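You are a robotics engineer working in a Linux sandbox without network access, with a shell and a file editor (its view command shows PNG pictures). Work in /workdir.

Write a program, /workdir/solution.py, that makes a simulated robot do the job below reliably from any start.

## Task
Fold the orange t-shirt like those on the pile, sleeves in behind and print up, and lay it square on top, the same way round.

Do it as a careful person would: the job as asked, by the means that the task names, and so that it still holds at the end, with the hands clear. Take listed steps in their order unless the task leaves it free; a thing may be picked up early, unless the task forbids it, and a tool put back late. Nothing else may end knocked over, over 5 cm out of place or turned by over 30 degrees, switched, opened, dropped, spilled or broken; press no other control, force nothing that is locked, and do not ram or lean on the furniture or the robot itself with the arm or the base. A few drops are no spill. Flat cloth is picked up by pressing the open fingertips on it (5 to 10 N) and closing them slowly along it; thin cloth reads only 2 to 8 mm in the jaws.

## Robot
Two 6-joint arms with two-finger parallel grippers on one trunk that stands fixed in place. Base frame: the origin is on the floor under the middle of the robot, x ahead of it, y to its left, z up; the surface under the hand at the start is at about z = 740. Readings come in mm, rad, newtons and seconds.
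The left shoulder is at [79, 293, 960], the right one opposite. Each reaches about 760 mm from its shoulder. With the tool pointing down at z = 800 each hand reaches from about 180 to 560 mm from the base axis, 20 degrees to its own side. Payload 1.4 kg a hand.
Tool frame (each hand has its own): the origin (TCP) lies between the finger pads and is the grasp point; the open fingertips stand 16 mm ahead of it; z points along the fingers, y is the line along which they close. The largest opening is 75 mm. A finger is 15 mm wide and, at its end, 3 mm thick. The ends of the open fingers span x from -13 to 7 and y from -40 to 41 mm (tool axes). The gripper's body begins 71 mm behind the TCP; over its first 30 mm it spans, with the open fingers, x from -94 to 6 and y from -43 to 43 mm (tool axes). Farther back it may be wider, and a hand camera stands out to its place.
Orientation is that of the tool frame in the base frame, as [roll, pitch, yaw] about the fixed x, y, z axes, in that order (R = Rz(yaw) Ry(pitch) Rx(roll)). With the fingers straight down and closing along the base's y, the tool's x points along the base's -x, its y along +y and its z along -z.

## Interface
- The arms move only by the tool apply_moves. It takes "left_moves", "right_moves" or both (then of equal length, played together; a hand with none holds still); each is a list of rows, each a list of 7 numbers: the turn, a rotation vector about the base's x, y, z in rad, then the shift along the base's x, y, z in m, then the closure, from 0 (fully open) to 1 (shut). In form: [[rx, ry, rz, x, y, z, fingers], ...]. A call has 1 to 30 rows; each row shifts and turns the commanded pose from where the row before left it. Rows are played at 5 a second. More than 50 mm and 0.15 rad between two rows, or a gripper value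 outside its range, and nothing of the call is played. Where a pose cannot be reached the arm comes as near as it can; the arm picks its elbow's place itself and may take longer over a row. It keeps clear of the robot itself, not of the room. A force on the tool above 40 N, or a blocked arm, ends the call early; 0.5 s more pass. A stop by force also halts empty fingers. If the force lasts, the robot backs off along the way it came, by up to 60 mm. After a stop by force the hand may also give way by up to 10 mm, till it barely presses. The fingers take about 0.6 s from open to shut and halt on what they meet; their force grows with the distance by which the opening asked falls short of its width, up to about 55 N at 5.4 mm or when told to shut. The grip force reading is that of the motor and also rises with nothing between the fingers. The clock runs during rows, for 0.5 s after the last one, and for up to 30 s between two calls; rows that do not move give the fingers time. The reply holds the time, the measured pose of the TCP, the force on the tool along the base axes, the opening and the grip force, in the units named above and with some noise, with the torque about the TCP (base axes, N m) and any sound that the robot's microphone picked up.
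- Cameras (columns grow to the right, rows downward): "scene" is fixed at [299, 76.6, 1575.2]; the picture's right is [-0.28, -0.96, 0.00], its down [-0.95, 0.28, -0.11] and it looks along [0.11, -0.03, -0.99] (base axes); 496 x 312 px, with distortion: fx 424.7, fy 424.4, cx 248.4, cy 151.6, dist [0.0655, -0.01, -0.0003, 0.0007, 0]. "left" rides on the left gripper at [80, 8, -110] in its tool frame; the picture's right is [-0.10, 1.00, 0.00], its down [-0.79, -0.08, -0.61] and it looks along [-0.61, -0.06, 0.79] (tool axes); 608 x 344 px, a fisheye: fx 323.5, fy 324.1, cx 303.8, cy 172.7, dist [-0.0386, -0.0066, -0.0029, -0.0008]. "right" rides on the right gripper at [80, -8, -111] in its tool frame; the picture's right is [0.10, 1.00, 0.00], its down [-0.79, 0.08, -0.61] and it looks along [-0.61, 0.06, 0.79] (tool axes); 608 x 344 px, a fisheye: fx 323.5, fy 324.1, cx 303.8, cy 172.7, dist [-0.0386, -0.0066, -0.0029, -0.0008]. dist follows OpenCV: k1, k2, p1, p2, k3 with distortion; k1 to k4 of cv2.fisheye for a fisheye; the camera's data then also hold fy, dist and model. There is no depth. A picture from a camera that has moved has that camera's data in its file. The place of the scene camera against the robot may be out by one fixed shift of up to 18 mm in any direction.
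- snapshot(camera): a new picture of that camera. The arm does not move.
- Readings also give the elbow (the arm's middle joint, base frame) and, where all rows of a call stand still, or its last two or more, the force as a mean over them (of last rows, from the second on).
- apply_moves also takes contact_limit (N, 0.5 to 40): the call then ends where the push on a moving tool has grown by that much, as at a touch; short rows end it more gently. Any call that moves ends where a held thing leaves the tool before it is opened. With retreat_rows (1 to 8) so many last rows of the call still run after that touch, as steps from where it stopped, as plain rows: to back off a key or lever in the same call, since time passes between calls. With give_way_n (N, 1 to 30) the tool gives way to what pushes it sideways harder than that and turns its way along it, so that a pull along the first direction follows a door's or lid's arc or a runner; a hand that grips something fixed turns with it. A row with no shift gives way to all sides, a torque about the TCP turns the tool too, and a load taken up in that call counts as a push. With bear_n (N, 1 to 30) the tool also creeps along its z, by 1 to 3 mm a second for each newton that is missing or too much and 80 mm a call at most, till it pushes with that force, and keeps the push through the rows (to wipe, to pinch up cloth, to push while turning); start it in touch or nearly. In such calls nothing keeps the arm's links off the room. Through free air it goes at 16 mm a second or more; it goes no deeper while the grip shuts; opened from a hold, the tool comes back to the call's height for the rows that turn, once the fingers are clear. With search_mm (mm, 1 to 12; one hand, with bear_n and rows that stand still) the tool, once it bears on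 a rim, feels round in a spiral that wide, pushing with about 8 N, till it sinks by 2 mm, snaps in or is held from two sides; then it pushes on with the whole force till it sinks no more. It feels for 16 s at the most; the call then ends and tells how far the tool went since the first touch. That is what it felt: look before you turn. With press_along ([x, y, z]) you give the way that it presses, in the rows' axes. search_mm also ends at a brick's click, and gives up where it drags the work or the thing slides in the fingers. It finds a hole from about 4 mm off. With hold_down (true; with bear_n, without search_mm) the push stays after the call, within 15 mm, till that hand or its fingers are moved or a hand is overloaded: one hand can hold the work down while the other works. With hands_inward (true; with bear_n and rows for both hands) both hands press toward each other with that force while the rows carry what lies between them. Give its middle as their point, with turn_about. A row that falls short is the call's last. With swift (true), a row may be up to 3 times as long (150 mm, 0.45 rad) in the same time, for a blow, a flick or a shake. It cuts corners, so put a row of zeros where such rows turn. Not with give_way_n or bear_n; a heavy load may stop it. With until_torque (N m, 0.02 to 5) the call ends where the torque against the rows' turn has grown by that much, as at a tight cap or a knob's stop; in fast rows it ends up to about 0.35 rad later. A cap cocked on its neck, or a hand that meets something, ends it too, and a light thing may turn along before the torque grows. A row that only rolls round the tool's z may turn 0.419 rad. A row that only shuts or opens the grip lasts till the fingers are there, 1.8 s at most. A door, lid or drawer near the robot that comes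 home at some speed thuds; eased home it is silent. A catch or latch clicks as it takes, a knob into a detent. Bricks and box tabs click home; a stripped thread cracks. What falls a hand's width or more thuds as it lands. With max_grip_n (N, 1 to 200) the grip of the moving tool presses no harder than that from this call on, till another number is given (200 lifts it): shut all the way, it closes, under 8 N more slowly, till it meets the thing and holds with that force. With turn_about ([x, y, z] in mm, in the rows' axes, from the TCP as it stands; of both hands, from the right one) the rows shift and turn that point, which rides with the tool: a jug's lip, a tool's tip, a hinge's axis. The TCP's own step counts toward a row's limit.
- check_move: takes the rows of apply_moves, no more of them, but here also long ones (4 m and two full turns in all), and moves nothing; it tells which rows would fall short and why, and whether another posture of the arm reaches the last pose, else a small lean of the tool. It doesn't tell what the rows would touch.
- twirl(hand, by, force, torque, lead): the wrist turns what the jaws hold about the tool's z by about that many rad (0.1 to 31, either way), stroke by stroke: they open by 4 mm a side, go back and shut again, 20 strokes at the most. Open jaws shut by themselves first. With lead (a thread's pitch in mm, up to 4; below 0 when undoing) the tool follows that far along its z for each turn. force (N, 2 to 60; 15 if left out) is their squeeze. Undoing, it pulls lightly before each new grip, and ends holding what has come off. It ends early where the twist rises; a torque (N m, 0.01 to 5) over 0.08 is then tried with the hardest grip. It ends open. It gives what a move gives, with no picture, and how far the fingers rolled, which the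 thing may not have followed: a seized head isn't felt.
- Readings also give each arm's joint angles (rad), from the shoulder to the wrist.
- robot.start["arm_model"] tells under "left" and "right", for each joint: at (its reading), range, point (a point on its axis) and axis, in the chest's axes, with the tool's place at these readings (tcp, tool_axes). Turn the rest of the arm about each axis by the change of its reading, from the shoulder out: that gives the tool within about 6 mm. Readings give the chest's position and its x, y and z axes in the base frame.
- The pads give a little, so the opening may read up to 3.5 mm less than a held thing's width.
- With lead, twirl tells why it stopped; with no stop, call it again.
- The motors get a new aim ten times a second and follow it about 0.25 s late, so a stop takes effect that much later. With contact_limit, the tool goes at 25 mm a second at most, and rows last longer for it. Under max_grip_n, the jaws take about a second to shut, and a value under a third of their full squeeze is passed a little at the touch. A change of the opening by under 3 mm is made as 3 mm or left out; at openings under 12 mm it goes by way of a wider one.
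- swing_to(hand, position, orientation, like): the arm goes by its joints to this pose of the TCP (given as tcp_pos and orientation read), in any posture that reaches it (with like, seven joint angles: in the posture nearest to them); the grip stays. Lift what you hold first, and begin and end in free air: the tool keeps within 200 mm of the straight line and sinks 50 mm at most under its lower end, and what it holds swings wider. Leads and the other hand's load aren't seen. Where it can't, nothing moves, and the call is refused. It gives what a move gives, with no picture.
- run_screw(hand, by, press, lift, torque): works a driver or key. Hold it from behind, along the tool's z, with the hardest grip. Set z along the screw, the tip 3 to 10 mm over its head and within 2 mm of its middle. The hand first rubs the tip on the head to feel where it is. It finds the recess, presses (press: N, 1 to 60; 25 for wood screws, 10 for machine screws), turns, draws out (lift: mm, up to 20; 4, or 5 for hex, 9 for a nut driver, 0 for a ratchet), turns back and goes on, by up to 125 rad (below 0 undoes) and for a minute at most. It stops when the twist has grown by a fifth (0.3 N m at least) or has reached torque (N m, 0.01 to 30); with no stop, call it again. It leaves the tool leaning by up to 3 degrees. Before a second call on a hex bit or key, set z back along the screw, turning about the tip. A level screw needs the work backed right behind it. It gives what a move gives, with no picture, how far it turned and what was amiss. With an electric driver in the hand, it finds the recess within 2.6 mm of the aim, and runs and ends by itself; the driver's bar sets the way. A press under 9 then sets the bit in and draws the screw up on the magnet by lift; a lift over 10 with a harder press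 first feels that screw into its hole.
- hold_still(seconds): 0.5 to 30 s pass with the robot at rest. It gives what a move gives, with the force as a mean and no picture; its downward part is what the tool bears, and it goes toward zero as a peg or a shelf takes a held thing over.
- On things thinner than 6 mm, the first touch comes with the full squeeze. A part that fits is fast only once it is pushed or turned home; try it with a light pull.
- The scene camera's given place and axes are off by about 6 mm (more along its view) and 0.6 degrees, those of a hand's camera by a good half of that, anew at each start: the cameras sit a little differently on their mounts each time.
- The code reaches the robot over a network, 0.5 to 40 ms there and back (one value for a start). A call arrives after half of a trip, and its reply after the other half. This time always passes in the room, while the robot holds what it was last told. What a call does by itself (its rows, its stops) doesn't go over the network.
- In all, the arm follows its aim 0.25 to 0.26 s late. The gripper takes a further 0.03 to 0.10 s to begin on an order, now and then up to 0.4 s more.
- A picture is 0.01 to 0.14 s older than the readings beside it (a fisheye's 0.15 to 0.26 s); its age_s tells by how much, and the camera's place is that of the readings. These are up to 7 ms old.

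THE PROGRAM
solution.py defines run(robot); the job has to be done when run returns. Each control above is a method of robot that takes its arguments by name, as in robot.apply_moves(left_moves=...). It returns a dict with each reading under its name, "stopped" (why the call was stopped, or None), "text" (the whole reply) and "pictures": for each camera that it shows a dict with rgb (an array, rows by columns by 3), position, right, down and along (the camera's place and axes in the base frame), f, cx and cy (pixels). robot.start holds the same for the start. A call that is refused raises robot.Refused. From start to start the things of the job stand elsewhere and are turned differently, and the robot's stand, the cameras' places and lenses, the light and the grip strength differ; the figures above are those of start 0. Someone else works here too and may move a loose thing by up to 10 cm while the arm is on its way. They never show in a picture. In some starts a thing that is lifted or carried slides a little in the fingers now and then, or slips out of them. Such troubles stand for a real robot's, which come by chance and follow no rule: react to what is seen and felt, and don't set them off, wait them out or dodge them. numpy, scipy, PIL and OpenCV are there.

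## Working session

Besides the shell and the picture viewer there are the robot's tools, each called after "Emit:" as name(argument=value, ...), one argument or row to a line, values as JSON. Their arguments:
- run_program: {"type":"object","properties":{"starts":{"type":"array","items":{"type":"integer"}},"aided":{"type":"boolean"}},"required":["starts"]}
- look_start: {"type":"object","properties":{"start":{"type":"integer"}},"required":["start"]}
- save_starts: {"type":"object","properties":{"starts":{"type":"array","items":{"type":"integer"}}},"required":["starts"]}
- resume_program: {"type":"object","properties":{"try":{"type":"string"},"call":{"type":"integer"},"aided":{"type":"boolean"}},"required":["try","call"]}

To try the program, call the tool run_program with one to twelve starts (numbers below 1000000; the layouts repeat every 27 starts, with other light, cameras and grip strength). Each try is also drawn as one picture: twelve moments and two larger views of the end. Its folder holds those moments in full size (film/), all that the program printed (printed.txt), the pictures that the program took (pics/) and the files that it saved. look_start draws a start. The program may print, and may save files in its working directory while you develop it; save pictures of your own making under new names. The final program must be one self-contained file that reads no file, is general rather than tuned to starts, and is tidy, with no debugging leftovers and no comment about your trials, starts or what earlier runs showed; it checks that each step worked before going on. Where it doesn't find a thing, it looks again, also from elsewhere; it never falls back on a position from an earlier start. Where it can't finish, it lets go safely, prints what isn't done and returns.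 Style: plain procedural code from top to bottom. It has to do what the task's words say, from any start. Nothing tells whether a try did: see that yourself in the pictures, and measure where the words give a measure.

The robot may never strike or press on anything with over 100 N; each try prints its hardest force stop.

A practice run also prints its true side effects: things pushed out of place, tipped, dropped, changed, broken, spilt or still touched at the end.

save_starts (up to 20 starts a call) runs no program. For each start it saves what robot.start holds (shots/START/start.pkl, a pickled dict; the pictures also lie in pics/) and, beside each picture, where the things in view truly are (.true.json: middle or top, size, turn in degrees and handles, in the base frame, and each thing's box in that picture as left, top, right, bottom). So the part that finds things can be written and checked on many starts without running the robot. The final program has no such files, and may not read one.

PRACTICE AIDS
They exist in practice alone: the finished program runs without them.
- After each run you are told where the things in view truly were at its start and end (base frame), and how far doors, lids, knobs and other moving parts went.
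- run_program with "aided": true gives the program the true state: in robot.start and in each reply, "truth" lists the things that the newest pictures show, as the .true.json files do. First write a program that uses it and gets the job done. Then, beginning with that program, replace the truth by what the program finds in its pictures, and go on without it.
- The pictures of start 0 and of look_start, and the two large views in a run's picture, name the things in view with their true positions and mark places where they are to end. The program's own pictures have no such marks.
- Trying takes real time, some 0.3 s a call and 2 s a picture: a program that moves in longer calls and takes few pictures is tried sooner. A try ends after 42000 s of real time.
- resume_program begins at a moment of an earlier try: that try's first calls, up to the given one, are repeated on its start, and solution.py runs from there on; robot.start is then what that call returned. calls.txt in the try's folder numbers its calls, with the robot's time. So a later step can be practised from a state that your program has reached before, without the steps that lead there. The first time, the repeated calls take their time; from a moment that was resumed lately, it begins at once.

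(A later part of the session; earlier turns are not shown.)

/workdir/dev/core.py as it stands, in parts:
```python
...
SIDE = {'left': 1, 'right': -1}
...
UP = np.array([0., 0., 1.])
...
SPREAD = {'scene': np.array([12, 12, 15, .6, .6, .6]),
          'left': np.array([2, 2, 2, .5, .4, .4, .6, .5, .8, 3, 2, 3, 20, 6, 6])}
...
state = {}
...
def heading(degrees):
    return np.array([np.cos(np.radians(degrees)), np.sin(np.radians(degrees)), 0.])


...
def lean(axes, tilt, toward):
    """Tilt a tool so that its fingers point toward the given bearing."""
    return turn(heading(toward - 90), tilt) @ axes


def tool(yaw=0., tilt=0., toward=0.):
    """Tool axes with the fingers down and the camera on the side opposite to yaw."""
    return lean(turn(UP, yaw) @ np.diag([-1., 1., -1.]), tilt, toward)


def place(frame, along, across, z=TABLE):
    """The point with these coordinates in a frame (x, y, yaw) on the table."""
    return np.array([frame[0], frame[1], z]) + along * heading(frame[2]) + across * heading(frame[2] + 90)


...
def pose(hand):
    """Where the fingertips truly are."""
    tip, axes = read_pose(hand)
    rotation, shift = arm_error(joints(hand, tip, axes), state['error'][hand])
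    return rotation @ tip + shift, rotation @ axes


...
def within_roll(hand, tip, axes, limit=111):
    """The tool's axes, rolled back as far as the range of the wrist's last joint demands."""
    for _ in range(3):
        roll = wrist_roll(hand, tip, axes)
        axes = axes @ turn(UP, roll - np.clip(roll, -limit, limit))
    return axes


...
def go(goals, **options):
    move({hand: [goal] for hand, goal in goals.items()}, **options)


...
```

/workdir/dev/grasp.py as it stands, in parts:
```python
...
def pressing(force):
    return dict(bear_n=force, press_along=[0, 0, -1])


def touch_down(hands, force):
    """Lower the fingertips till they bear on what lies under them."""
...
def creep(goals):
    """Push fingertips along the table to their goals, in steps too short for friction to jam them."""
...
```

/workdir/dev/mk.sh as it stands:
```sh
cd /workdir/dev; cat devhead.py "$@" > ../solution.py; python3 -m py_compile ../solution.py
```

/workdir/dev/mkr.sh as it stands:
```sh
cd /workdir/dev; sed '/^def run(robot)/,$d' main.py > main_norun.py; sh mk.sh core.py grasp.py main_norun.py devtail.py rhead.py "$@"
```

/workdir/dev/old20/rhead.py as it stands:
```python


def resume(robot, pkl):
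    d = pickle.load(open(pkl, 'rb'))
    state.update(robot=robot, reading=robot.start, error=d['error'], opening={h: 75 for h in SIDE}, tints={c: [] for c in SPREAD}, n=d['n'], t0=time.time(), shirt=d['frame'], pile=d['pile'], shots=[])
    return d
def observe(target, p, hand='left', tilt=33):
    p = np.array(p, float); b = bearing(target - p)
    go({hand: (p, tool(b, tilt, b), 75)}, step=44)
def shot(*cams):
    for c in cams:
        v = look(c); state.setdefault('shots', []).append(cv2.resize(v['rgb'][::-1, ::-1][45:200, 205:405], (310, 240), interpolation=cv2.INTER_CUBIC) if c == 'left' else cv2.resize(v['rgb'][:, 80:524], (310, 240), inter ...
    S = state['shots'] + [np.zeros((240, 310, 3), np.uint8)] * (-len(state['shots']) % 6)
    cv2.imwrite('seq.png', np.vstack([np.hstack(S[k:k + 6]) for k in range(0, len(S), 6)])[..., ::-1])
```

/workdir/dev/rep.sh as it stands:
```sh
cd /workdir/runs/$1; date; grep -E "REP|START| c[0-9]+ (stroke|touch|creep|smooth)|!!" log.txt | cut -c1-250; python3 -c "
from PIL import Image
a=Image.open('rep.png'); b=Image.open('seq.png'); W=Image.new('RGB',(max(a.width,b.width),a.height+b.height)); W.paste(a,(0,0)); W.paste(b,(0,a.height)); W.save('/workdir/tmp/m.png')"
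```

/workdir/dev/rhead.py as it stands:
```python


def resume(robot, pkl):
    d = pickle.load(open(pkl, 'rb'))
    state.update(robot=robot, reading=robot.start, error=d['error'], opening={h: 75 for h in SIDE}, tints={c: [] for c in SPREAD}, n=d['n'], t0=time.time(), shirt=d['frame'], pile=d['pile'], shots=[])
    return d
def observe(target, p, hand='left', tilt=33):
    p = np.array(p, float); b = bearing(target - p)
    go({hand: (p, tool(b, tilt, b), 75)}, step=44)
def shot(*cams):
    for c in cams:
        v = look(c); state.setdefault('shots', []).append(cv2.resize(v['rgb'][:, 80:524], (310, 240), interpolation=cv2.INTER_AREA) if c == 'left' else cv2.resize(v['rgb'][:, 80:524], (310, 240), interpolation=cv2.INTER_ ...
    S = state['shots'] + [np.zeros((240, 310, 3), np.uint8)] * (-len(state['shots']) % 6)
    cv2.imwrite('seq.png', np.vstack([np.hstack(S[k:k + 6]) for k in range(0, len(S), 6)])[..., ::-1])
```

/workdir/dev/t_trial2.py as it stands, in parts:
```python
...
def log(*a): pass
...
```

```bash
cd /workdir/dev; sh rep.sh 047_start405
```

```text
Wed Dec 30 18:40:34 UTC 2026
START (np.float64(23.48554190262159), 405)
 c216 stroke t=263/110 |l [393 -26 909] e=[ 1 -5  7] re=1 tilt=27 op=20.3 |r [ 451 -194  907] e=[2 2 5] re=1 tilt=26 op=20.3
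 c217 stroke t=264/112 |l [403 -54 841] e=[-2  6  9] re=1 tilt=27 op=20.3 |r [ 442 -158  844] e=[ 6  0 12] re=2 tilt=26 op=20.3
 c218 stroke t=265/118 |l [404 -59 812] e=[-1  0 -2] re=0 tilt=26 op=20.3 |r [ 435 -159  812] e=[-1 -1 -2] re=0 tilt=26 op=20.3
 c219 touch_down t=267/141 |l [407 -63 805] e=[ 3 -4 -7] re=1 tilt=26 op=20.3 |r [ 436 -159  800] e=[  1   0 -12] re=0 tilt=26 op=20.3
 c220 touch_down t=268/167 |l [406 -62 799] e=[ 0  0 -6] re=0 tilt=26 op=20.3 |r [ 436 -159  793] e=[ 0  0 -7] re=0 tilt=26 op=20.3
 c221 touch_down t=270/194 |l [406 -62 798] e=[ 0  0 -1] re=0 tilt=26 op=20.3 |r [ 437 -159  792] e=[ 1  0 -1] re=0 tilt=26 op=20.3
 c222 creep t=271/217 |l [410 -60 797] e=[-8 -4 -1] re=1 tilt=27 op=20.3 |r [ 440 -158  788] e=[-11  -1  -4] re=2 tilt=26 op=19.9
 c223 creep t=272/247 |l [414 -59 797] e=[-9 -5  0] re=2 tilt=27 op=20.3 |r [ 440 -158  787] e=[ 8  1 -1] re=1 tilt=26 op=19.9
 c224 creep t=274/288 |l [414 -63 796] e=[14  4 -1] re=1 tilt=27 op=20.3 |r [ 442 -158  788] e=[-12  -2   1] re=2 tilt=27 op=19.9
 c225 creep t=275/323 |l [417 -59 797] e=[-8 -5  1] re=0 tilt=27 op=20.3 |r [ 441 -158  787] e=[10  2  0] re=1 tilt=27 op=19.9
 c226 creep t=276/359 |l [415 -62 797] e=[8 3 0] re=0 tilt=28 op=20.3 |r [ 444 -157  788] e=[-11  -1   1] re=2 tilt=27 op=19.9
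 c227 creep t=277/395 |l [418 -60 797] e=[-9 -6  0] re=0 tilt=28 op=20.3 |r [ 442 -157  787] e=[11  2 -1] re=2 tilt=27 op=19.9
 c228 creep t=278/431 |l [416 -62 797] e=[9 4 0] re=0 tilt=28 op=20.3 |r [ 445 -157  787] e=[-11  -1   0] re=2 tilt=27 op=19.9
 c229 creep t=279/465 |l [418 -59 797] e=[-9 -6  0] re=0 tilt=28 op=20.3 |r [ 444 -157  787] e=[11  1  0] re=2 tilt=27 op=19.9
 c230 creep t=281/500 |l [416 -61 797] e=[10  5  0] re=1 tilt=29 op=20.3 |r [ 445 -157  788] e=[-12  -2   1] re=2 tilt=27 op=19.9
 c231 creep t=282/531 |l [418 -59 797] e=[-9 -6  0] re=0 tilt=29 op=20.3 |r [ 444 -157  787] e=[12  2 -1] re=2 tilt=27 op=20.3
 c232 creep t=283/561 |l [416 -61 797] e=[10  4 -1] re=0 tilt=29 op=20.3 |r [ 446 -157  787] e=[-12  -1   0] re=2 tilt=27 op=19.9
 c235 stroke t=284/596 |l [410 -47 829] e=[ -6  15 -28] re=4 tilt=25 op=20.3 |r [ 453 -155  830] e=[  6   2 -17] re=1 tilt=27 op=20.3
REP creep32 piece [ 8. -1.] -1 771.0 corners [[7, 88], [8, -101], [195, 92], [208, -80]] hem [[202.0, 62.0], [189.0, -61.0]] neck [198.   6.] 786.0 top 819.0 z 795.0
 c241 stroke t=299/627 |l [393 -18 905] e=[1 3 3] re=1 tilt=26 op=19.9 |r [ 452 -201  904] e=[ 4 -5  2] re=0 tilt=26 op=19.6
 c242 stroke t=300/629 |l [404 -59 833] e=[0 0 1] re=1 tilt=26 op=19.9 |r [ 441 -156  838] e=[4 3 6] re=1 tilt=26 op=19.6
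 c243 stroke t=301/639 |l [405 -62 817] e=[ 1 -2  3] re=0 tilt=26 op=19.9 |r [ 437 -158  814] e=[0 1 0] re=0 tilt=26 op=19.6
 c244 stroke t=303/656 |l [406 -61 802] e=[ 1 -2  3] re=1 tilt=27 op=19.9 |r [ 436 -158  798] e=[-1  1 -1] re=0 tilt=26 op=19.6
 c245 stroke t=304/682 |l [429 -50 799] e=[-7 -7  0] re=2 tilt=27 op=19.9 |r [ 465 -153  794] e=[-7  0 -5] re=1 tilt=26 op=19.6
 c248 stroke t=305/704 |l [427 -43 839] e=[ -2   7 -20] re=2 tilt=25 op=19.9 |r [ 465 -154  843] e=[ -1  -1 -11] re=1 tilt=26 op=19.6
REP h17 piece [ 8. -1.] -1 771.0 corners [[11, 88], [13, -101], [208, 95], [212, -84]] hem [[203.0, 64.0], [191.0, -62.0]] neck [213.   7.] 784.0 top 815.0 z 794.0
 c254 stroke t=321/729 |l [392 -18 904] e=[0 4 2] re=1 tilt=26 op=19.6 |r [ 451 -200  905] e=[ 2 -4  3] re=0 tilt=26 op=19.9
 c255 stroke t=322/731 |l [407 -58 836] e=[2 1 4] re=1 tilt=26 op=19.6 |r [ 442 -158  837] e=[6 0 5] re=1 tilt=26 op=19.9
 c256 stroke t=324/733 |l [407 -63 818] e=[ 2 -4  4] re=1 tilt=27 op=19.6 |r [ 436 -158  813] e=[ 0  0 -1] re=0 tilt=26 op=19.9
 c257 touch_down t=325/746 |l [407 -64 803] e=[  0  -1 -15] re=0 tilt=27 op=19.6 |r [ 436 -158  801] e=[  0   0 -12] re=0 tilt=26 op=19.9
 c258 touch_down t=327/771 |l [407 -64 796] e=[ 0  0 -8] re=0 tilt=27 op=19.6 |r [ 436 -158  793] e=[ 0  0 -8] re=0 tilt=26 op=19.9
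 c259 touch_down t=328/807 |l [407 -64 795] e=[ 0  0 -1] re=0 tilt=27 op=19.6 |r [ 437 -157  792] e=[ 1  0 -1] re=0 tilt=26 op=19.9
 c260 creep t=329/836 |l [410 -61 794] e=[-10  -2  -1] re=2 tilt=27 op=19.6 |r [ 440 -157  789] e=[-11  -4  -3] re=2 tilt=27 op=19.9
 c261 creep t=330/867 |l [412 -60 794] e=[-12  -3   0] re=2 tilt=26 op=19.6 |r [ 441 -156  788] e=[ 9  3 -1] re=1 tilt=27 op=19.9
 c262 creep t=332/906 |l [410 -64 795] e=[16  2  1] re=2 tilt=27 op=19.2 |r [ 442 -156  788] e=[-13  -4  -1] re=2 tilt=27 op=19.9
 c263 creep t=333/938 |l [412 -61 794] e=[-11  -2   0] re=1 tilt=26 op=19.6 |r [ 441 -156  788] e=[11  3  0] re=1 tilt=27 op=19.9
 c264 creep t=334/971 |l [411 -64 794] e=[11  1  0] re=1 tilt=27 op=19.2 |r [ 442 -156  787] e=[-13  -4   0] re=2 tilt=27 op=19.9
 c265 creep t=335/1004 |l [413 -61 794] e=[-11  -2   0] re=1 tilt=27 op=19.6 |r [ 442 -156  788] e=[13  4  0] re=2 tilt=27 op=19.9
 c266 creep t=336/1035 |l [411 -64 795] e=[11  1  0] re=1 tilt=27 op=19.2 |r [ 442 -156  787] e=[-13  -4   0] re=2 tilt=27 op=19.9
 c267 creep t=337/1065 |l [412 -61 794] e=[-12  -2   0] re=1 tilt=27 op=19.6 |r [ 442 -156  787] e=[13  4  0] re=2 tilt=27 op=19.9
 c268 creep t=338/1098 |l [411 -64 794] e=[12  2  0] re=1 tilt=27 op=19.2 |r [ 442 -156  787] e=[-13  -4   0] re=2 tilt=27 op=19.9
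 c269 creep t=340/1130 |l [413 -61 794] e=[-11  -2   0] re=1 tilt=27 op=19.6 |r [ 442 -156  788] e=[13  4  0] re=2 tilt=27 op=19.6
 c270 creep t=341/1163 |l [411 -64 795] e=[11  1  1] re=1 tilt=27 op=19.2 |r [ 443 -155  787] e=[-13  -4   0] re=2 tilt=27 op=19.9
 c273 stroke t=342/1197 |l [409 -58 829] e=[ -2   6 -26] re=2 tilt=25 op=19.6 |r [ 450 -149  829] e=[  7   7 -18] re=1 tilt=27 op=19.9
REP creep32 piece [ 9. -2.] -1 771.0 corners [[11, 89], [14, -100], [207, 95], [214, -84]] hem [[203.0, 65.0], [192.0, -62.0]] neck [215.   8.] 783.0 top 815.0 z 794.0
```

View /workdir/tmp/m.png

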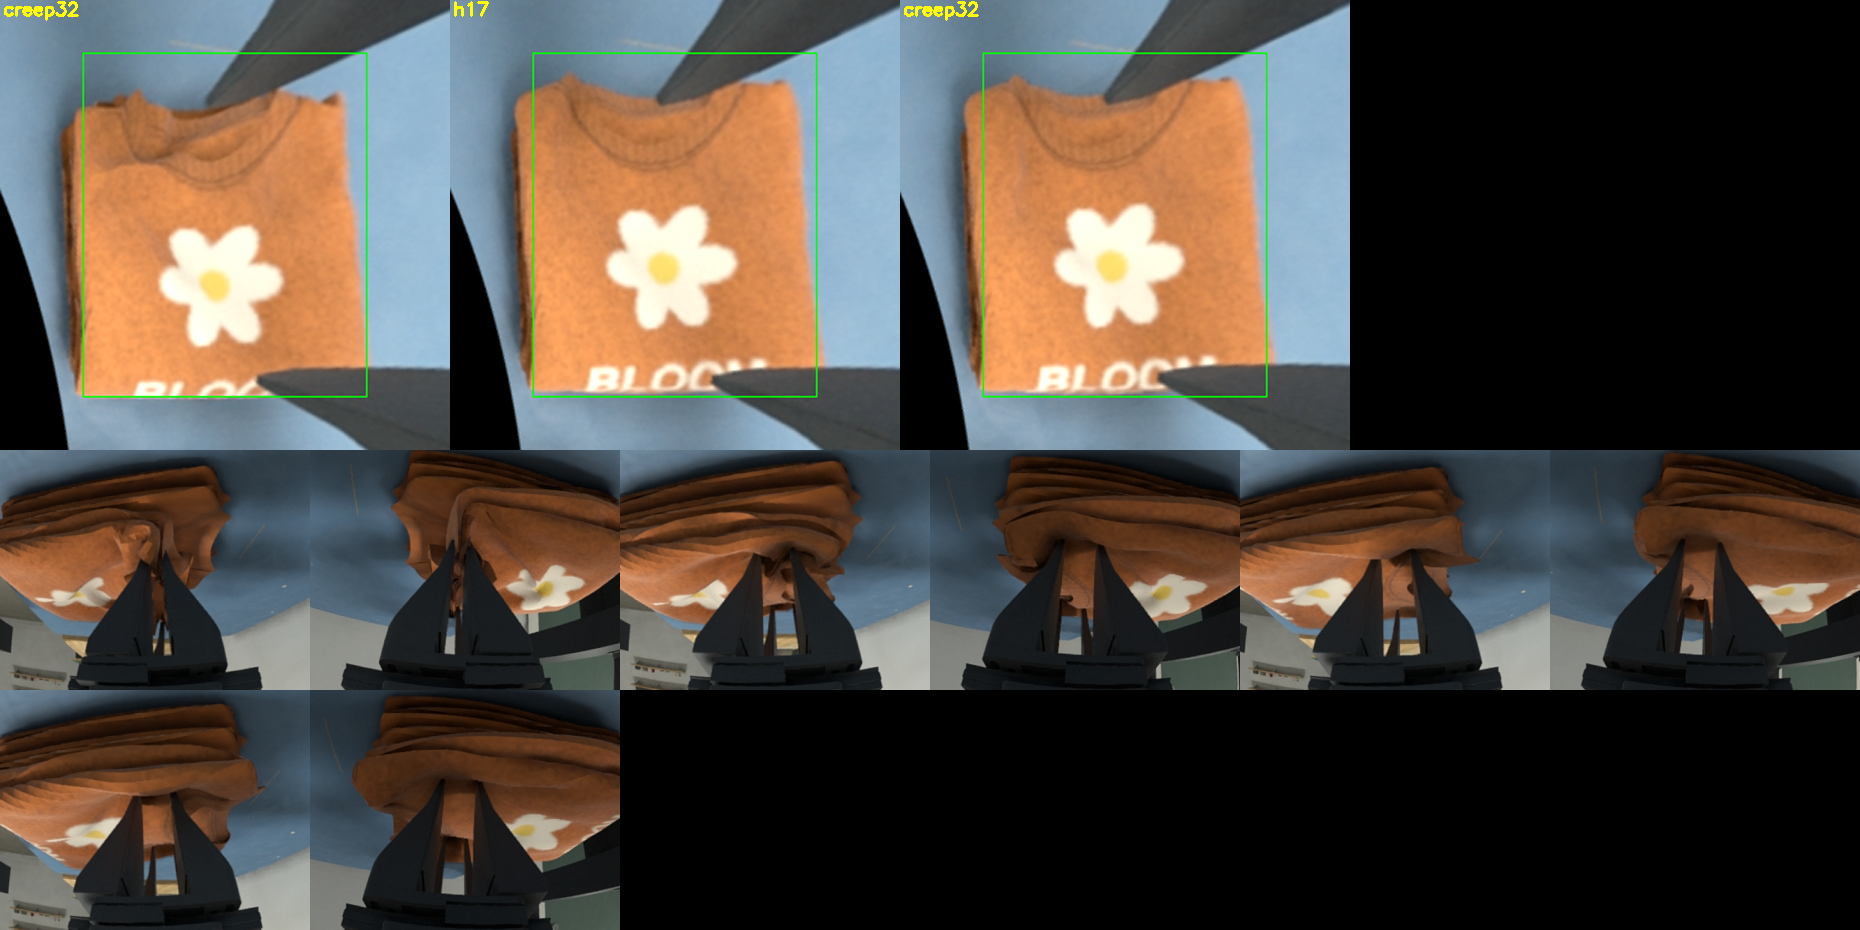

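```bash
cd /workdir/dev; cat e18.py; sed -i 's/^for T,S,pitch in .*/for T,S,pitch in ((28,0,56),(28,5,58),(22,10,58),(18,15,58),(10,21,58),(10,21,62),(8,23,54),(16,18,56),(16,18,60)):/; s/^J=54/J=57/' t_low2.py; python3 t_low2.py | cut -c1-260
```

```text
def run(robot):
    state.update(robot=robot, reading=robot.start, folded=[], tints={camera: [] for camera in SPREAD},
                 opening={hand: robot.start[hand + '_opening'] for hand in SIDE}, n=0, t0=time.time(), shots=[])
    state['error'] = {name: np.zeros(len(spread)) for name, spread in SPREAD.items()}
    F = lambda: log('    F', [state['reading'][h + '_ft_force'] for h in SIDE])
    away = 9; fr = np.r_[600, 238, away]
    for toe, sl, tilt, op, force, fac in [(*g, f, k) for g in ((10, 18, 24, 70), (10, 18, 32, 70), (28, 0, 56, 50)) for f, k in ((0, .4), (0, .6), (0, .8), (2, .6))]:
        log('VARIANT', toe, sl, tilt, force, fac)
        G, lower = {}, {}
        for hand, side in SIDE.items():
            toward = away - toe * side; yaw = toward - 90 * side
            tip = place(fr, -48, side * 65, 746)
            axes = reaching(hand, tip, lean(tool(yaw, sl, yaw), tilt, toward))[1]
            lower[hand] = -op / 2 * axes[:, 1] * np.sign(axes[2, 1])
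            G[hand] = tip + lower[hand] * [1, 1, -1], axes
        go({h: (G[h][0] + UP * 50, G[h][1], op) for h in SIDE}, step=44, rows=4)
        go({h: (G[h][0] + UP * 30, G[h][1], op) for h in SIDE}, step=24)
        go({h: (G[h][0] + UP * 8, G[h][1], op) for h in SIDE}, step=12)
        touch_down(SIDE, 4); F()
        share = 1 - 12 / op
        try:
            move({h: [(pose(h)[0] + lower[h] * [-share, -share, share * fac], None, 12)] for h in SIDE}, rows=8, **(pressing(force) if force else {})); F()
        except Trouble as t:
            log(t)
        touch_down(SIDE, 4); F()
        go({h: (pose(h)[0] + UP * 50, None, None) for h in SIDE})
T28 S0 P56: upper [ 28. -15.  47.] inner(from lower finger) 65 bodylow 37 cam [-39. 115.  94.] xtilt -0 tilt 56 jam 1.31 slope 31 twist 33 | l roll -101 (-117,-87) .. .. .. .. .. .. .. .. .. | r roll 82 (71,91) .. .X .. .. .. .X .. .. ..
T28 S5 P58: upper [ 27. -14.  48.] inner(from lower finger) 53 bodylow 33 cam [-31. 123.  87.] xtilt -3 tilt 58 jam 1.34 slope 29 twist 37 | l roll -103 (-120,-89) .. .. .. .. .. .. .. .. .. | r roll 83 (73,92) .. .. .. .. .. .. .. .. ..
T22 S10 P58: upper [ 28. -11.  48.] inner(from lower finger) 51 bodylow 32 cam [-33. 125.  82.] xtilt -5 tilt 59 jam 1.36 slope 30 twist 35 | l roll -99 (-116,-85) .. .. .. .. .. .. .. .. .. | r roll 80 (70,89) .. .. .. .. .. .. .. .. ..
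T18 S15 P58: upper [29. -9. 48.] inner(from lower finger) 46 bodylow 31 cam [-32. 129.  77.] xtilt -8 tilt 59 jam 1.37 slope 31 twist 36 | l roll -98 (-115,-84) .. .. .. .. .. .. .. .. .. | r roll 78 (69,87) .. .. .. .. .. .. .. .. ..
T10 S21 P58: upper [30. -5. 48.] inner(from lower finger) 43 bodylow 29 cam [-37. 131.  71.] xtilt -11 tilt 60 jam 1.45 slope 32 twist 33 | l roll -93 (-110,-79) .. .. .. .. .. .. .. .. .. | r roll 74 (65,83) .. .. .. .. .. .. .. .. ..
T10 S21 P62: upper [26. -5. 50.] inner(from lower finger) 41 bodylow 24 cam [-42. 132.  66.] xtilt -10 tilt 64 jam 1.71 slope 28 twist 32 | l roll -93 (-108,-80) .. .. .. .. X. .. .. .. .. | r roll 76 (67,84) .. .. .. .. .. .. .. .. ..
T8 S23 P54: upper [33. -5. 46.] inner(from lower finger) 42 bodylow 33 cam [-33. 131.  72.] xtilt -13 tilt 57 jam 1.26 slope 36 twist 33 | l roll -92 (-110,-77) .. .. .. .. .. .. .. .. .. | r roll 72 (62,81) .. .. .. .. .. .X .. .. ..
T16 S18 P56: upper [31. -9. 47.] inner(from lower finger) 43 bodylow 33 cam [-27. 130.  76.] xtilt -10 tilt 58 jam 1.26 slope 33 twist 37 | l roll -97 (-116,-83) .. .. .. .. .. .. .. .. .. | r roll 77 (67,86) .. .. .. .. .. .. .. .. ..
T16 S18 P60: upper [27. -8. 49.] inner(from lower finger) 41 bodylow 27 cam [-32. 132.  72.] xtilt -9 tilt 62 jam 1.49 slope 29 twist 36 | l roll -97 (-114,-83) .. .. .. .. .. .. .. .. .. | r roll 78 (69,87) .. .. .. .. .. .. .. .. ..
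```

```bash
cd /workdir/dev; cat > e20.py <<'EOF'


def run(robot):
    state.update(robot=robot, reading=robot.start, folded=[], tints={camera: [] for camera in SPREAD},
                 opening={hand: robot.start[hand + '_opening'] for hand in SIDE}, n=0, t0=time.time(), shots=[])
    state['error'] = {name: np.zeros(len(spread)) for name, spread in SPREAD.items()}
    away = 9; fr = np.r_[606, 238, away]; op = 57
    for T, S, P, touch in (4, 25, 52, 6), (18, 15, 58, 6), (18, 15, 58, 3), (24, 9, 58, 6), (18, 15, 62, 6), (28, 5, 56, 6):
        log('VARIANT', T, S, P, touch)
        A, lower = {}, {}
        for hand, side in SIDE.items():
            toward = away - T * side; inward = toward - 90 * side
            A[hand] = within_roll(hand, place(fr, -100, side * 67, 760), lean(tool(inward, S, inward), P, toward))
            lower[hand] = -op / 2 * A[hand][:, 1] * np.sign(A[hand][2, 1])
        at = lambda h, depth, inset, height: place(fr, -100 + depth, SIDE[h] * (98 - inset), 750 + height) - lower[h]
        for height in 100, 64, 48:
            go({h: (at(h, -18, 22, height), A[h], op) for h in SIDE}, step=44)
        go({h: (at(h, -18, 22, 16), A[h], op) for h in SIDE}, step=12)
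        touch_down(SIDE, touch)
        creep({h: at(h, 32, 27, 0) for h in SIDE})
        go({h: (pose(h)[0] + lower[h] * [1, 1, .62] + 26 * heading(away), None, 6) for h in SIDE}, rows=7, **pressing(2))
        go({h: (pose(h)[0] + UP * 70, None, None) for h in SIDE})
EOF
sh mkr.sh e20.py; cat > bt.py <<'EOF'
import sys,re,glob,numpy as np
a=np.radians(9); R=np.array([[np.cos(a),-np.sin(a)],[np.sin(a),np.cos(a)]])
for D in sorted(glob.glob(f'/workdir/runs/{sys.argv[1]}_start*')):
    print(D)
    for part in open(D+'/log.txt').read().split('VARIANT')[1:]:
        L=part.split('\n'); S={'l':[], 'r':[]}; z0={}
        for l in L:
            if 'stopped' in l: S['l' if 'left hand' in l else 'r'].append('STOP')
            if not l.startswith(' c'): continue
            nm=l.split()[1]
            for h,p,e in re.findall(r'\|(\w) \[(.*?)\] e=\[(.*?)\]',l):
                p=np.array(p.split(),float); e=np.array(e.split(),float)[:2]@R
                if nm=='touch_down': z0[h]=p[2]
                elif h in z0 and (nm=='creep' or 'op=' in l and len(S[h]) and not str(S[h][-1]).startswith('|')): S[h].append(('' if nm=='creep' else '|')+f'{e[0]:.0f},{e[1]:.0f}^{p[2]-z0[h]:.0f}')
        print('  ',L[0].ljust(12),'L',' '.join(S['l']).ljust(62),'R',' '.join(S['r']))
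EOF
```

```text
(no output)
```

Emit:
run_program(
  starts=[445,472,499,526,553,580],
  aided=true,
)

```text
start 445: the program ran to its end; ended at 112 s after 89 calls; force stops 1, the hardest at 40 N; side effects: pressed tee is still touched; picture: runs/048_start445/film.png
truly, at the start (base frame, mm): orange t-shirt middle [438.0, -129.0, 742.0], its own corners (two of the hem, then the upper outer ends) [[251.0, -344.0, 742.0], [175.0, -19.0, 742.0], [492.0, 143.0, 743.0], [607.0, -348.0, 743.0]], the middle of its top edge [635.0, -82.0, 742.0], 100% lying open; folded orange t-shirt middle [382.0, -509.0, 771.0], turned -82.0 degrees; folded orange t-shirt middle [394.0, -499.0, 750.0], turned -85.0 degrees
truly, at the end (base frame, mm): orange t-shirt middle [491.0, -53.0, 744.0], its own corners (two of the hem, then the upper outer ends) [[248.0, -197.0, 742.0], [277.0, 134.0, 742.0], [606.0, 178.0, 754.0], [582.0, -313.0, 743.0]], the middle of its top edge [687.0, -69.0, 742.0], 100% lying open

start 472: the program ran to its end; ended at 105 s after 86 calls; force stops 5, the hardest at 40 N; side effects: pressed tee is still touched; picture: runs/048_start472/film.png
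truly, at the start (base frame, mm): orange t-shirt middle [438.0, -129.0, 742.0], its own corners (two of the hem, then the upper outer ends) [[251.0, -344.0, 742.0], [175.0, -19.0, 742.0], [492.0, 143.0, 743.0], [607.0, -348.0, 743.0]], the middle of its top edge [635.0, -82.0, 742.0], 100% lying open; folded orange t-shirt middle [382.0, -509.0, 771.0], turned -82.0 degrees; folded orange t-shirt middle [394.0, -499.0, 750.0], turned -85.0 degrees
truly, at the end (base frame, mm): orange t-shirt middle [493.0, -54.0, 746.0], its own corners (two of the hem, then the upper outer ends) [[245.0, -193.0, 742.0], [289.0, 137.0, 742.0], [609.0, 177.0, 755.0], [585.0, -313.0, 742.0]], the middle of its top edge [686.0, -71.0, 742.0], 100% lying open

start 499: the program ran to its end; ended at 99 s after 78 calls; force stops 2, the hardest at 40 N; side effects: pressed tee is still touched; picture: runs/048_start499/film.png
truly, at the start (base frame, mm): orange t-shirt middle [438.0, -129.0, 742.0], its own corners (two of the hem, then the upper outer ends) [[251.0, -344.0, 742.0], [175.0, -19.0, 742.0], [492.0, 143.0, 743.0], [607.0, -348.0, 743.0]], the middle of its top edge [635.0, -82.0, 742.0], 100% lying open; folded orange t-shirt middle [382.0, -509.0, 771.0], turned -82.0 degrees; folded orange t-shirt middle [394.0, -499.0, 750.0], turned -85.0 degrees
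truly, at the end (base frame, mm): orange t-shirt middle [500.0, -47.0, 747.0], its own corners (two of the hem, then the upper outer ends) [[247.0, -172.0, 742.0], [308.0, 156.0, 742.0], [612.0, 174.0, 741.0], [580.0, -311.0, 742.0]], the middle of its top edge [693.0, -72.0, 742.0], 100% lying open

start 526: the program ran to its end; ended at 97 s after 77 calls; force stops 3, the hardest at 40 N; side effects: pressed tee is still touched; picture: runs/048_start526/film.png
truly, at the start (base frame, mm): orange t-shirt middle [438.0, -129.0, 742.0], its own corners (two of the hem, then the upper outer ends) [[251.0, -344.0, 742.0], [175.0, -19.0, 742.0], [492.0, 143.0, 743.0], [607.0, -348.0, 743.0]], the middle of its top edge [635.0, -82.0, 742.0], 100% lying open; folded orange t-shirt middle [382.0, -509.0, 771.0], turned -82.0 degrees; folded orange t-shirt middle [394.0, -499.0, 750.0], turned -85.0 degrees
truly, at the end (base frame, mm): orange t-shirt middle [500.0, -45.0, 747.0], its own corners (two of the hem, then the upper outer ends) [[247.0, -170.0, 742.0], [311.0, 157.0, 742.0], [608.0, 177.0, 743.0], [583.0, -307.0, 742.0]], the middle of its top edge [690.0, -66.0, 742.0], 100% lying open

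start 553: the program ran to its end; ended at 92 s after 74 calls; force stops 4, the hardest at 40 N; side effects: pressed tee is still touched; picture: runs/048_start553/film.png
truly, at the start (base frame, mm): orange t-shirt middle [438.0, -129.0, 742.0], its own corners (two of the hem, then the upper outer ends) [[251.0, -344.0, 742.0], [175.0, -19.0, 742.0], [492.0, 143.0, 743.0], [607.0, -348.0, 743.0]], the middle of its top edge [635.0, -82.0, 742.0], 100% lying open; folded orange t-shirt middle [382.0, -509.0, 771.0], turned -82.0 degrees; folded orange t-shirt middle [394.0, -499.0, 750.0], turned -85.0 degrees
truly, at the end (base frame, mm): orange t-shirt middle [495.0, -48.0, 747.0], its own corners (two of the hem, then the upper outer ends) [[246.0, -184.0, 742.0], [297.0, 145.0, 742.0], [598.0, 177.0, 742.0], [585.0, -309.0, 742.0]], the middle of its top edge [688.0, -65.0, 742.0], 100% lying open

start 580: the program ran to its end; ended at 95 s after 74 calls; force stops 2, the hardest at 40 N; side effects: pressed tee is still touched; picture: runs/048_start580/film.png
truly, at the start (base frame, mm): orange t-shirt middle [438.0, -129.0, 742.0], its own corners (two of the hem, then the upper outer ends) [[251.0, -344.0, 742.0], [175.0, -19.0, 742.0], [492.0, 143.0, 743.0], [607.0, -348.0, 743.0]], the middle of its top edge [635.0, -82.0, 742.0], 100% lying open; folded orange t-shirt middle [382.0, -509.0, 771.0], turned -82.0 degrees; folded orange t-shirt middle [394.0, -499.0, 750.0], turned -85.0 degrees
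truly, at the end (base frame, mm): orange t-shirt middle [493.0, -53.0, 746.0], its own corners (two of the hem, then the upper outer ends) [[245.0, -189.0, 742.0], [292.0, 141.0, 742.0], [621.0, 180.0, 766.0], [582.0, -313.0, 742.0]], the middle of its top edge [687.0, -71.0, 742.0], 100% lying open
```

```bash
cd /workdir/dev; python3 bt.py 048
```

```text
/workdir/runs/048_start445
    4 25 52 6   L -13,1^0 -11,1^-1 -11,1^-2 21,-2^6 -1,0^5 3,-0^0 -10,1^-1 -8,1^-2 19,-2^7 |-2,0^-13 R -4,6^2 STOP -1,2^2 -1,3^1 -1,3^1 |-0,-3^-19
    18 15 58 6  L -11,-0^0 8,-0^1 10,-1^10 -14,1^0 -4,1^0 18,-1^1 |-7,-2^-21     R -5,6^0 -2,5^1 -1,1^1 0,1^1 |1,-5^-20
    18 15 58 3  L -4,1^3 -2,0^0 -5,1^0 10,-1^1 |-0,-3^-20                        R -4,6^0 -1,4^0 -1,2^0 0,1^0 |2,-5^-22
    24 9 58 6   L -11,-0^0 7,-0^1 -8,0^-1 9,-0^0 -9,0^0 16,-1^4 -11,2^0 4,-1^0 4,0^3 |-2,-3^-21 R -1,4^1 1,3^1 0,2^1 |-7,0^-21
    18 15 62 6  L -6,-0^0 8,-1^5 -7,0^0 2,-0^0 |2,-1^-21                         R -2,3^0 1,2^0 0,2^0 |-1,-2^-22
    28 5 56 6   L -12,1^0 8,-0^1 -9,1^0 17,-2^3 -13,2^0 -7,0^0 13,-1^3 3,-0^2 -3,0^1 |5,-3^-17 R 0,3^1 1,1^1 0,1^0 |-1,-1^-20
/workdir/runs/048_start472
    4 25 52 6   L -13,1^-1 9,-1^1 -13,1^-1 15,-1^3 0,0^2 -2,0^0 2,-0^1 STOP 0,0^3 |-4,-0^-19 R -2,3^0 -1,3^0 -1,2^0 1,2^1 |-5,1^-17
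    18 15 58 6  L -11,1^0 -12,1^1 STOP -3,0^1 -7,0^0 5,-1^1 0,0^1 |2,-3^-20      R -2,3^0 -10,3^3 -2,1^3 2,3^2 |-1,0^-19
    18 15 58 3  L -10,1^0 -13,1^1 STOP -4,1^0 1,-0^0 -9,1^1 STOP -4,1^1 -3,0^1 |5,-3^-18 R -1,4^0 -12,3^3 -2,1^2 2,3^2 |-2,1^-6
    24 9 58 6   L -10,1^0 9,-1^5 -1,1^0 6,0^6 |-3,-2^-15                         R -5,8^1 -2,5^1 0,1^1 0,0^2 |4,-7^-20
    18 15 62 6  L -9,0^3 STOP -4,-0^0 1,1^1 -0,-1^1 5,-1^1 |-3,-1^-22            R -5,7^3 -2,1^2 -1,4^2 0,3^2 |-1,-2^-20
    28 5 56 6   L -12,1^0 9,-1^1 -10,1^0 18,-2^1 -12,1^0 11,-2^9 -9,0^1 3,-0^1 |1,-1^-19 R -5,6^0 -2,5^0 0,1^0 2,-1^1 |-0,-1^-19
/workdir/runs/048_start499
    4 25 52 6   L -13,0^-1 9,-0^0 -13,1^-1 13,-0^1 0,0^0 -9,1^-1 8,-1^0 -13,2^-2 15,-1^3 0,0^1 -5,1^0 |2,-0^-18 R -2,4^0 0,3^1 -1,2^1 |-6,-2^-18 STOP |-1,-2^44
    18 15 58 6  L -8,0^1 -1,0^1 2,1^1 8,-0^8 |-4,-1^-18                          R -1,3^1 0,1^0 0,1^0 |-3,-2^-21
    18 15 58 3  L -5,-0^1 -1,0^1 8,-0^7 |-5,-0^-20                               R -1,2^1 1,2^0 1,2^1 |-3,-1^-21
    24 9 58 6   L -10,1^0 2,-0^1 5,-1^0 7,-0^6 |-4,-0^-21                        R -4,7^-1 -1,2^0 0,2^0 0,2^0 |6,-7^-18
    18 15 62 6  L -9,0^3 STOP -5,1^1 6,-1^3 0,0^3 |-2,-1^-21                     R -6,6^2 -1,0^1 -1,4^1 0,2^1 |3,-4^-20
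    28 5 56 6   L -10,1^1 8,-1^1 8,-1^9 |-4,-0^-19                               R -4,6^0 -2,3^0 0,1^1 0,2^1 |4,-8^-20
/workdir/runs/048_start526
    4 25 52 6   L -3,-1^3 -8,1^0 4,0^1 STOP -7,1^0 4,-1^1 |-0,-1^-16             R -2,3^0 0,2^0 1,4^5 |-3,0^-7
    18 15 58 6  L -10,1^2 STOP -5,1^1 -4,-0^1 10,-1^10 -6,-0^1 2,-0^1 |2,-2^-20  R -4,4^3 -3,1^3 2,3^2 1,3^3 |-2,-1^-20
    18 15 58 3  L -8,1^0 4,-1^0 7,-1^3 -5,-0^0 1,-0^0 |2,-2^-20                  R -2,4^0 0,2^0 1,2^1 |-2,-1^-21
    24 9 58 6   L -8,0^0 2,-0^0 -1,0^1 STOP -6,1^0 5,-1^2 |-3,-2^-20             R -6,6^0 -1,4^1 0,2^3 -1,1^2 |1,3^-18
    18 15 62 6  L -5,-1^0 -2,0^0 6,0^3 -1,1^0 |2,-1^-19                          R -4,7^0 -2,3^0 0,2^0 0,1^0 |4,-9^-22
    28 5 56 6   L -8,1^0 8,-1^5 -4,1^0 3,-0^1 |-0,-1^-20                         R -5,7^0 -2,5^1 -1,2^1 0,0^1 |4,-8^-20
/workdir/runs/048_start553
    4 25 52 6   L 2,-0^1 0,0^2 -6,1^2 STOP -4,1^1 |1,-0^-19                      R -2,3^0 0,3^1 2,4^4 |-4,-0^-15
    18 15 58 6  L -8,0^3 STOP -6,-0^1 0,0^2 1,-0^1 -1,0^1 |2,-2^-20              R -2,4^2 -3,2^2 2,2^1 |-3,-1^-21
    18 15 58 3  L -7,1^-1 6,-1^2 1,-0^2 -4,1^0 |1,-2^-21                         R -2,3^0 0,2^0 0,2^0 |-2,-1^-22
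    24 9 58 6   L -6,1^3 STOP -4,-0^1 4,-1^3 2,-0^1 |-3,-2^-21                   R -6,5^2 -2,0^2 -2,5^2 -1,4^2 |2,-5^-20
    18 15 62 6  L -1,0^0 0,0^1 0,0^1 |-1,-1^-21                                  R -5,6^1 -2,4^1 0,1^1 0,1^1 |2,-6^-21
    28 5 56 6   L -10,1^2 STOP -5,-0^0 1,-0^2 -2,0^0 5,-1^3 |-1,-1^-18           R -8,3^2 -2,0^2 -2,3^2 -1,3^2 |-0,-1^-19
/workdir/runs/048_start580
    4 25 52 6   L -9,0^0 9,-0^8 -9,0^0 4,0^1 |1,1^-19                            R -2,3^1 0,1^1 1,1^1 |-6,-2^-21
    18 15 58 6  L -6,-0^0 -1,0^0 0,0^0 8,1^7 |-4,-1^-16                          R -1,4^1 0,2^1 0,1^1 |-2,-3^-21
    18 15 58 3  L -7,0^2 STOP -4,-0^1 -4,-0^1 2,-0^1 5,-1^3 |-2,-2^-20           R -0,4^4 -2,2^4 2,2^2 1,2^2 |-1,-2^-19
    24 9 58 6   L -6,1^0 -1,0^0 -4,1^1 STOP -9,0^0 9,-0^9 |-4,-2^-15             R -3,5^1 -5,6^1 -2,4^3 -3,1^2 -2,3^3 |2,-2^-18
    18 15 62 6  L 1,-0^1 3,-0^1 -3,0^0 |-0,-1^-21                                R -3,6^1 -1,4^1 0,1^1 0,1^1 |4,-7^-19
    28 5 56 6   L -6,1^-1 -2,-1^0 2,-0^-1 6,-1^0 |-1,-2^-20                      R -4,6^0 -1,2^1 -2,2^1 2,-1^1 |2,-4^-20
```

```bash
cd /workdir/runs; for d in 045_start418 044_start391 041_start364; do grep -E "^(coarse|survey|refit)" $d/log.txt | cut -c1-60; done; ls 048_start526/film; cat 048_start526/printed.txt | head
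```

```text
coarse [ 209.4 -192.6   13.8]
survey [ 205.9 -180.9   13.4] 0.9933503836317136 {'scene': a
refit [ 205.9 -181.3   13.5]
refit [ 211.5 -188.4   13.4]
coarse [ 204.5 -192.1   13.6]
survey [ 202.9 -181.8   13.6] 0.9947340705634544 {'scene': a
refit [ 202.9 -182.    13.6]
refit [ 205.8 -185.3   12.5]
coarse [ 212.5 -181.2   13.7]
survey [ 207.1 -181.1   13.8] 0.993933265925177 {'scene': ar
refit [ 207.1 -181.    13.8]
refit [ 209.9 -184.4   13.3]
00_0s.png
01_11s.png
02_16s.png
03_27s.png
04_38s.png
05_44s.png
06_57s.png
07_62s.png
08_73s.png
09_84s.png
10_90s.png
11_97s.png
```

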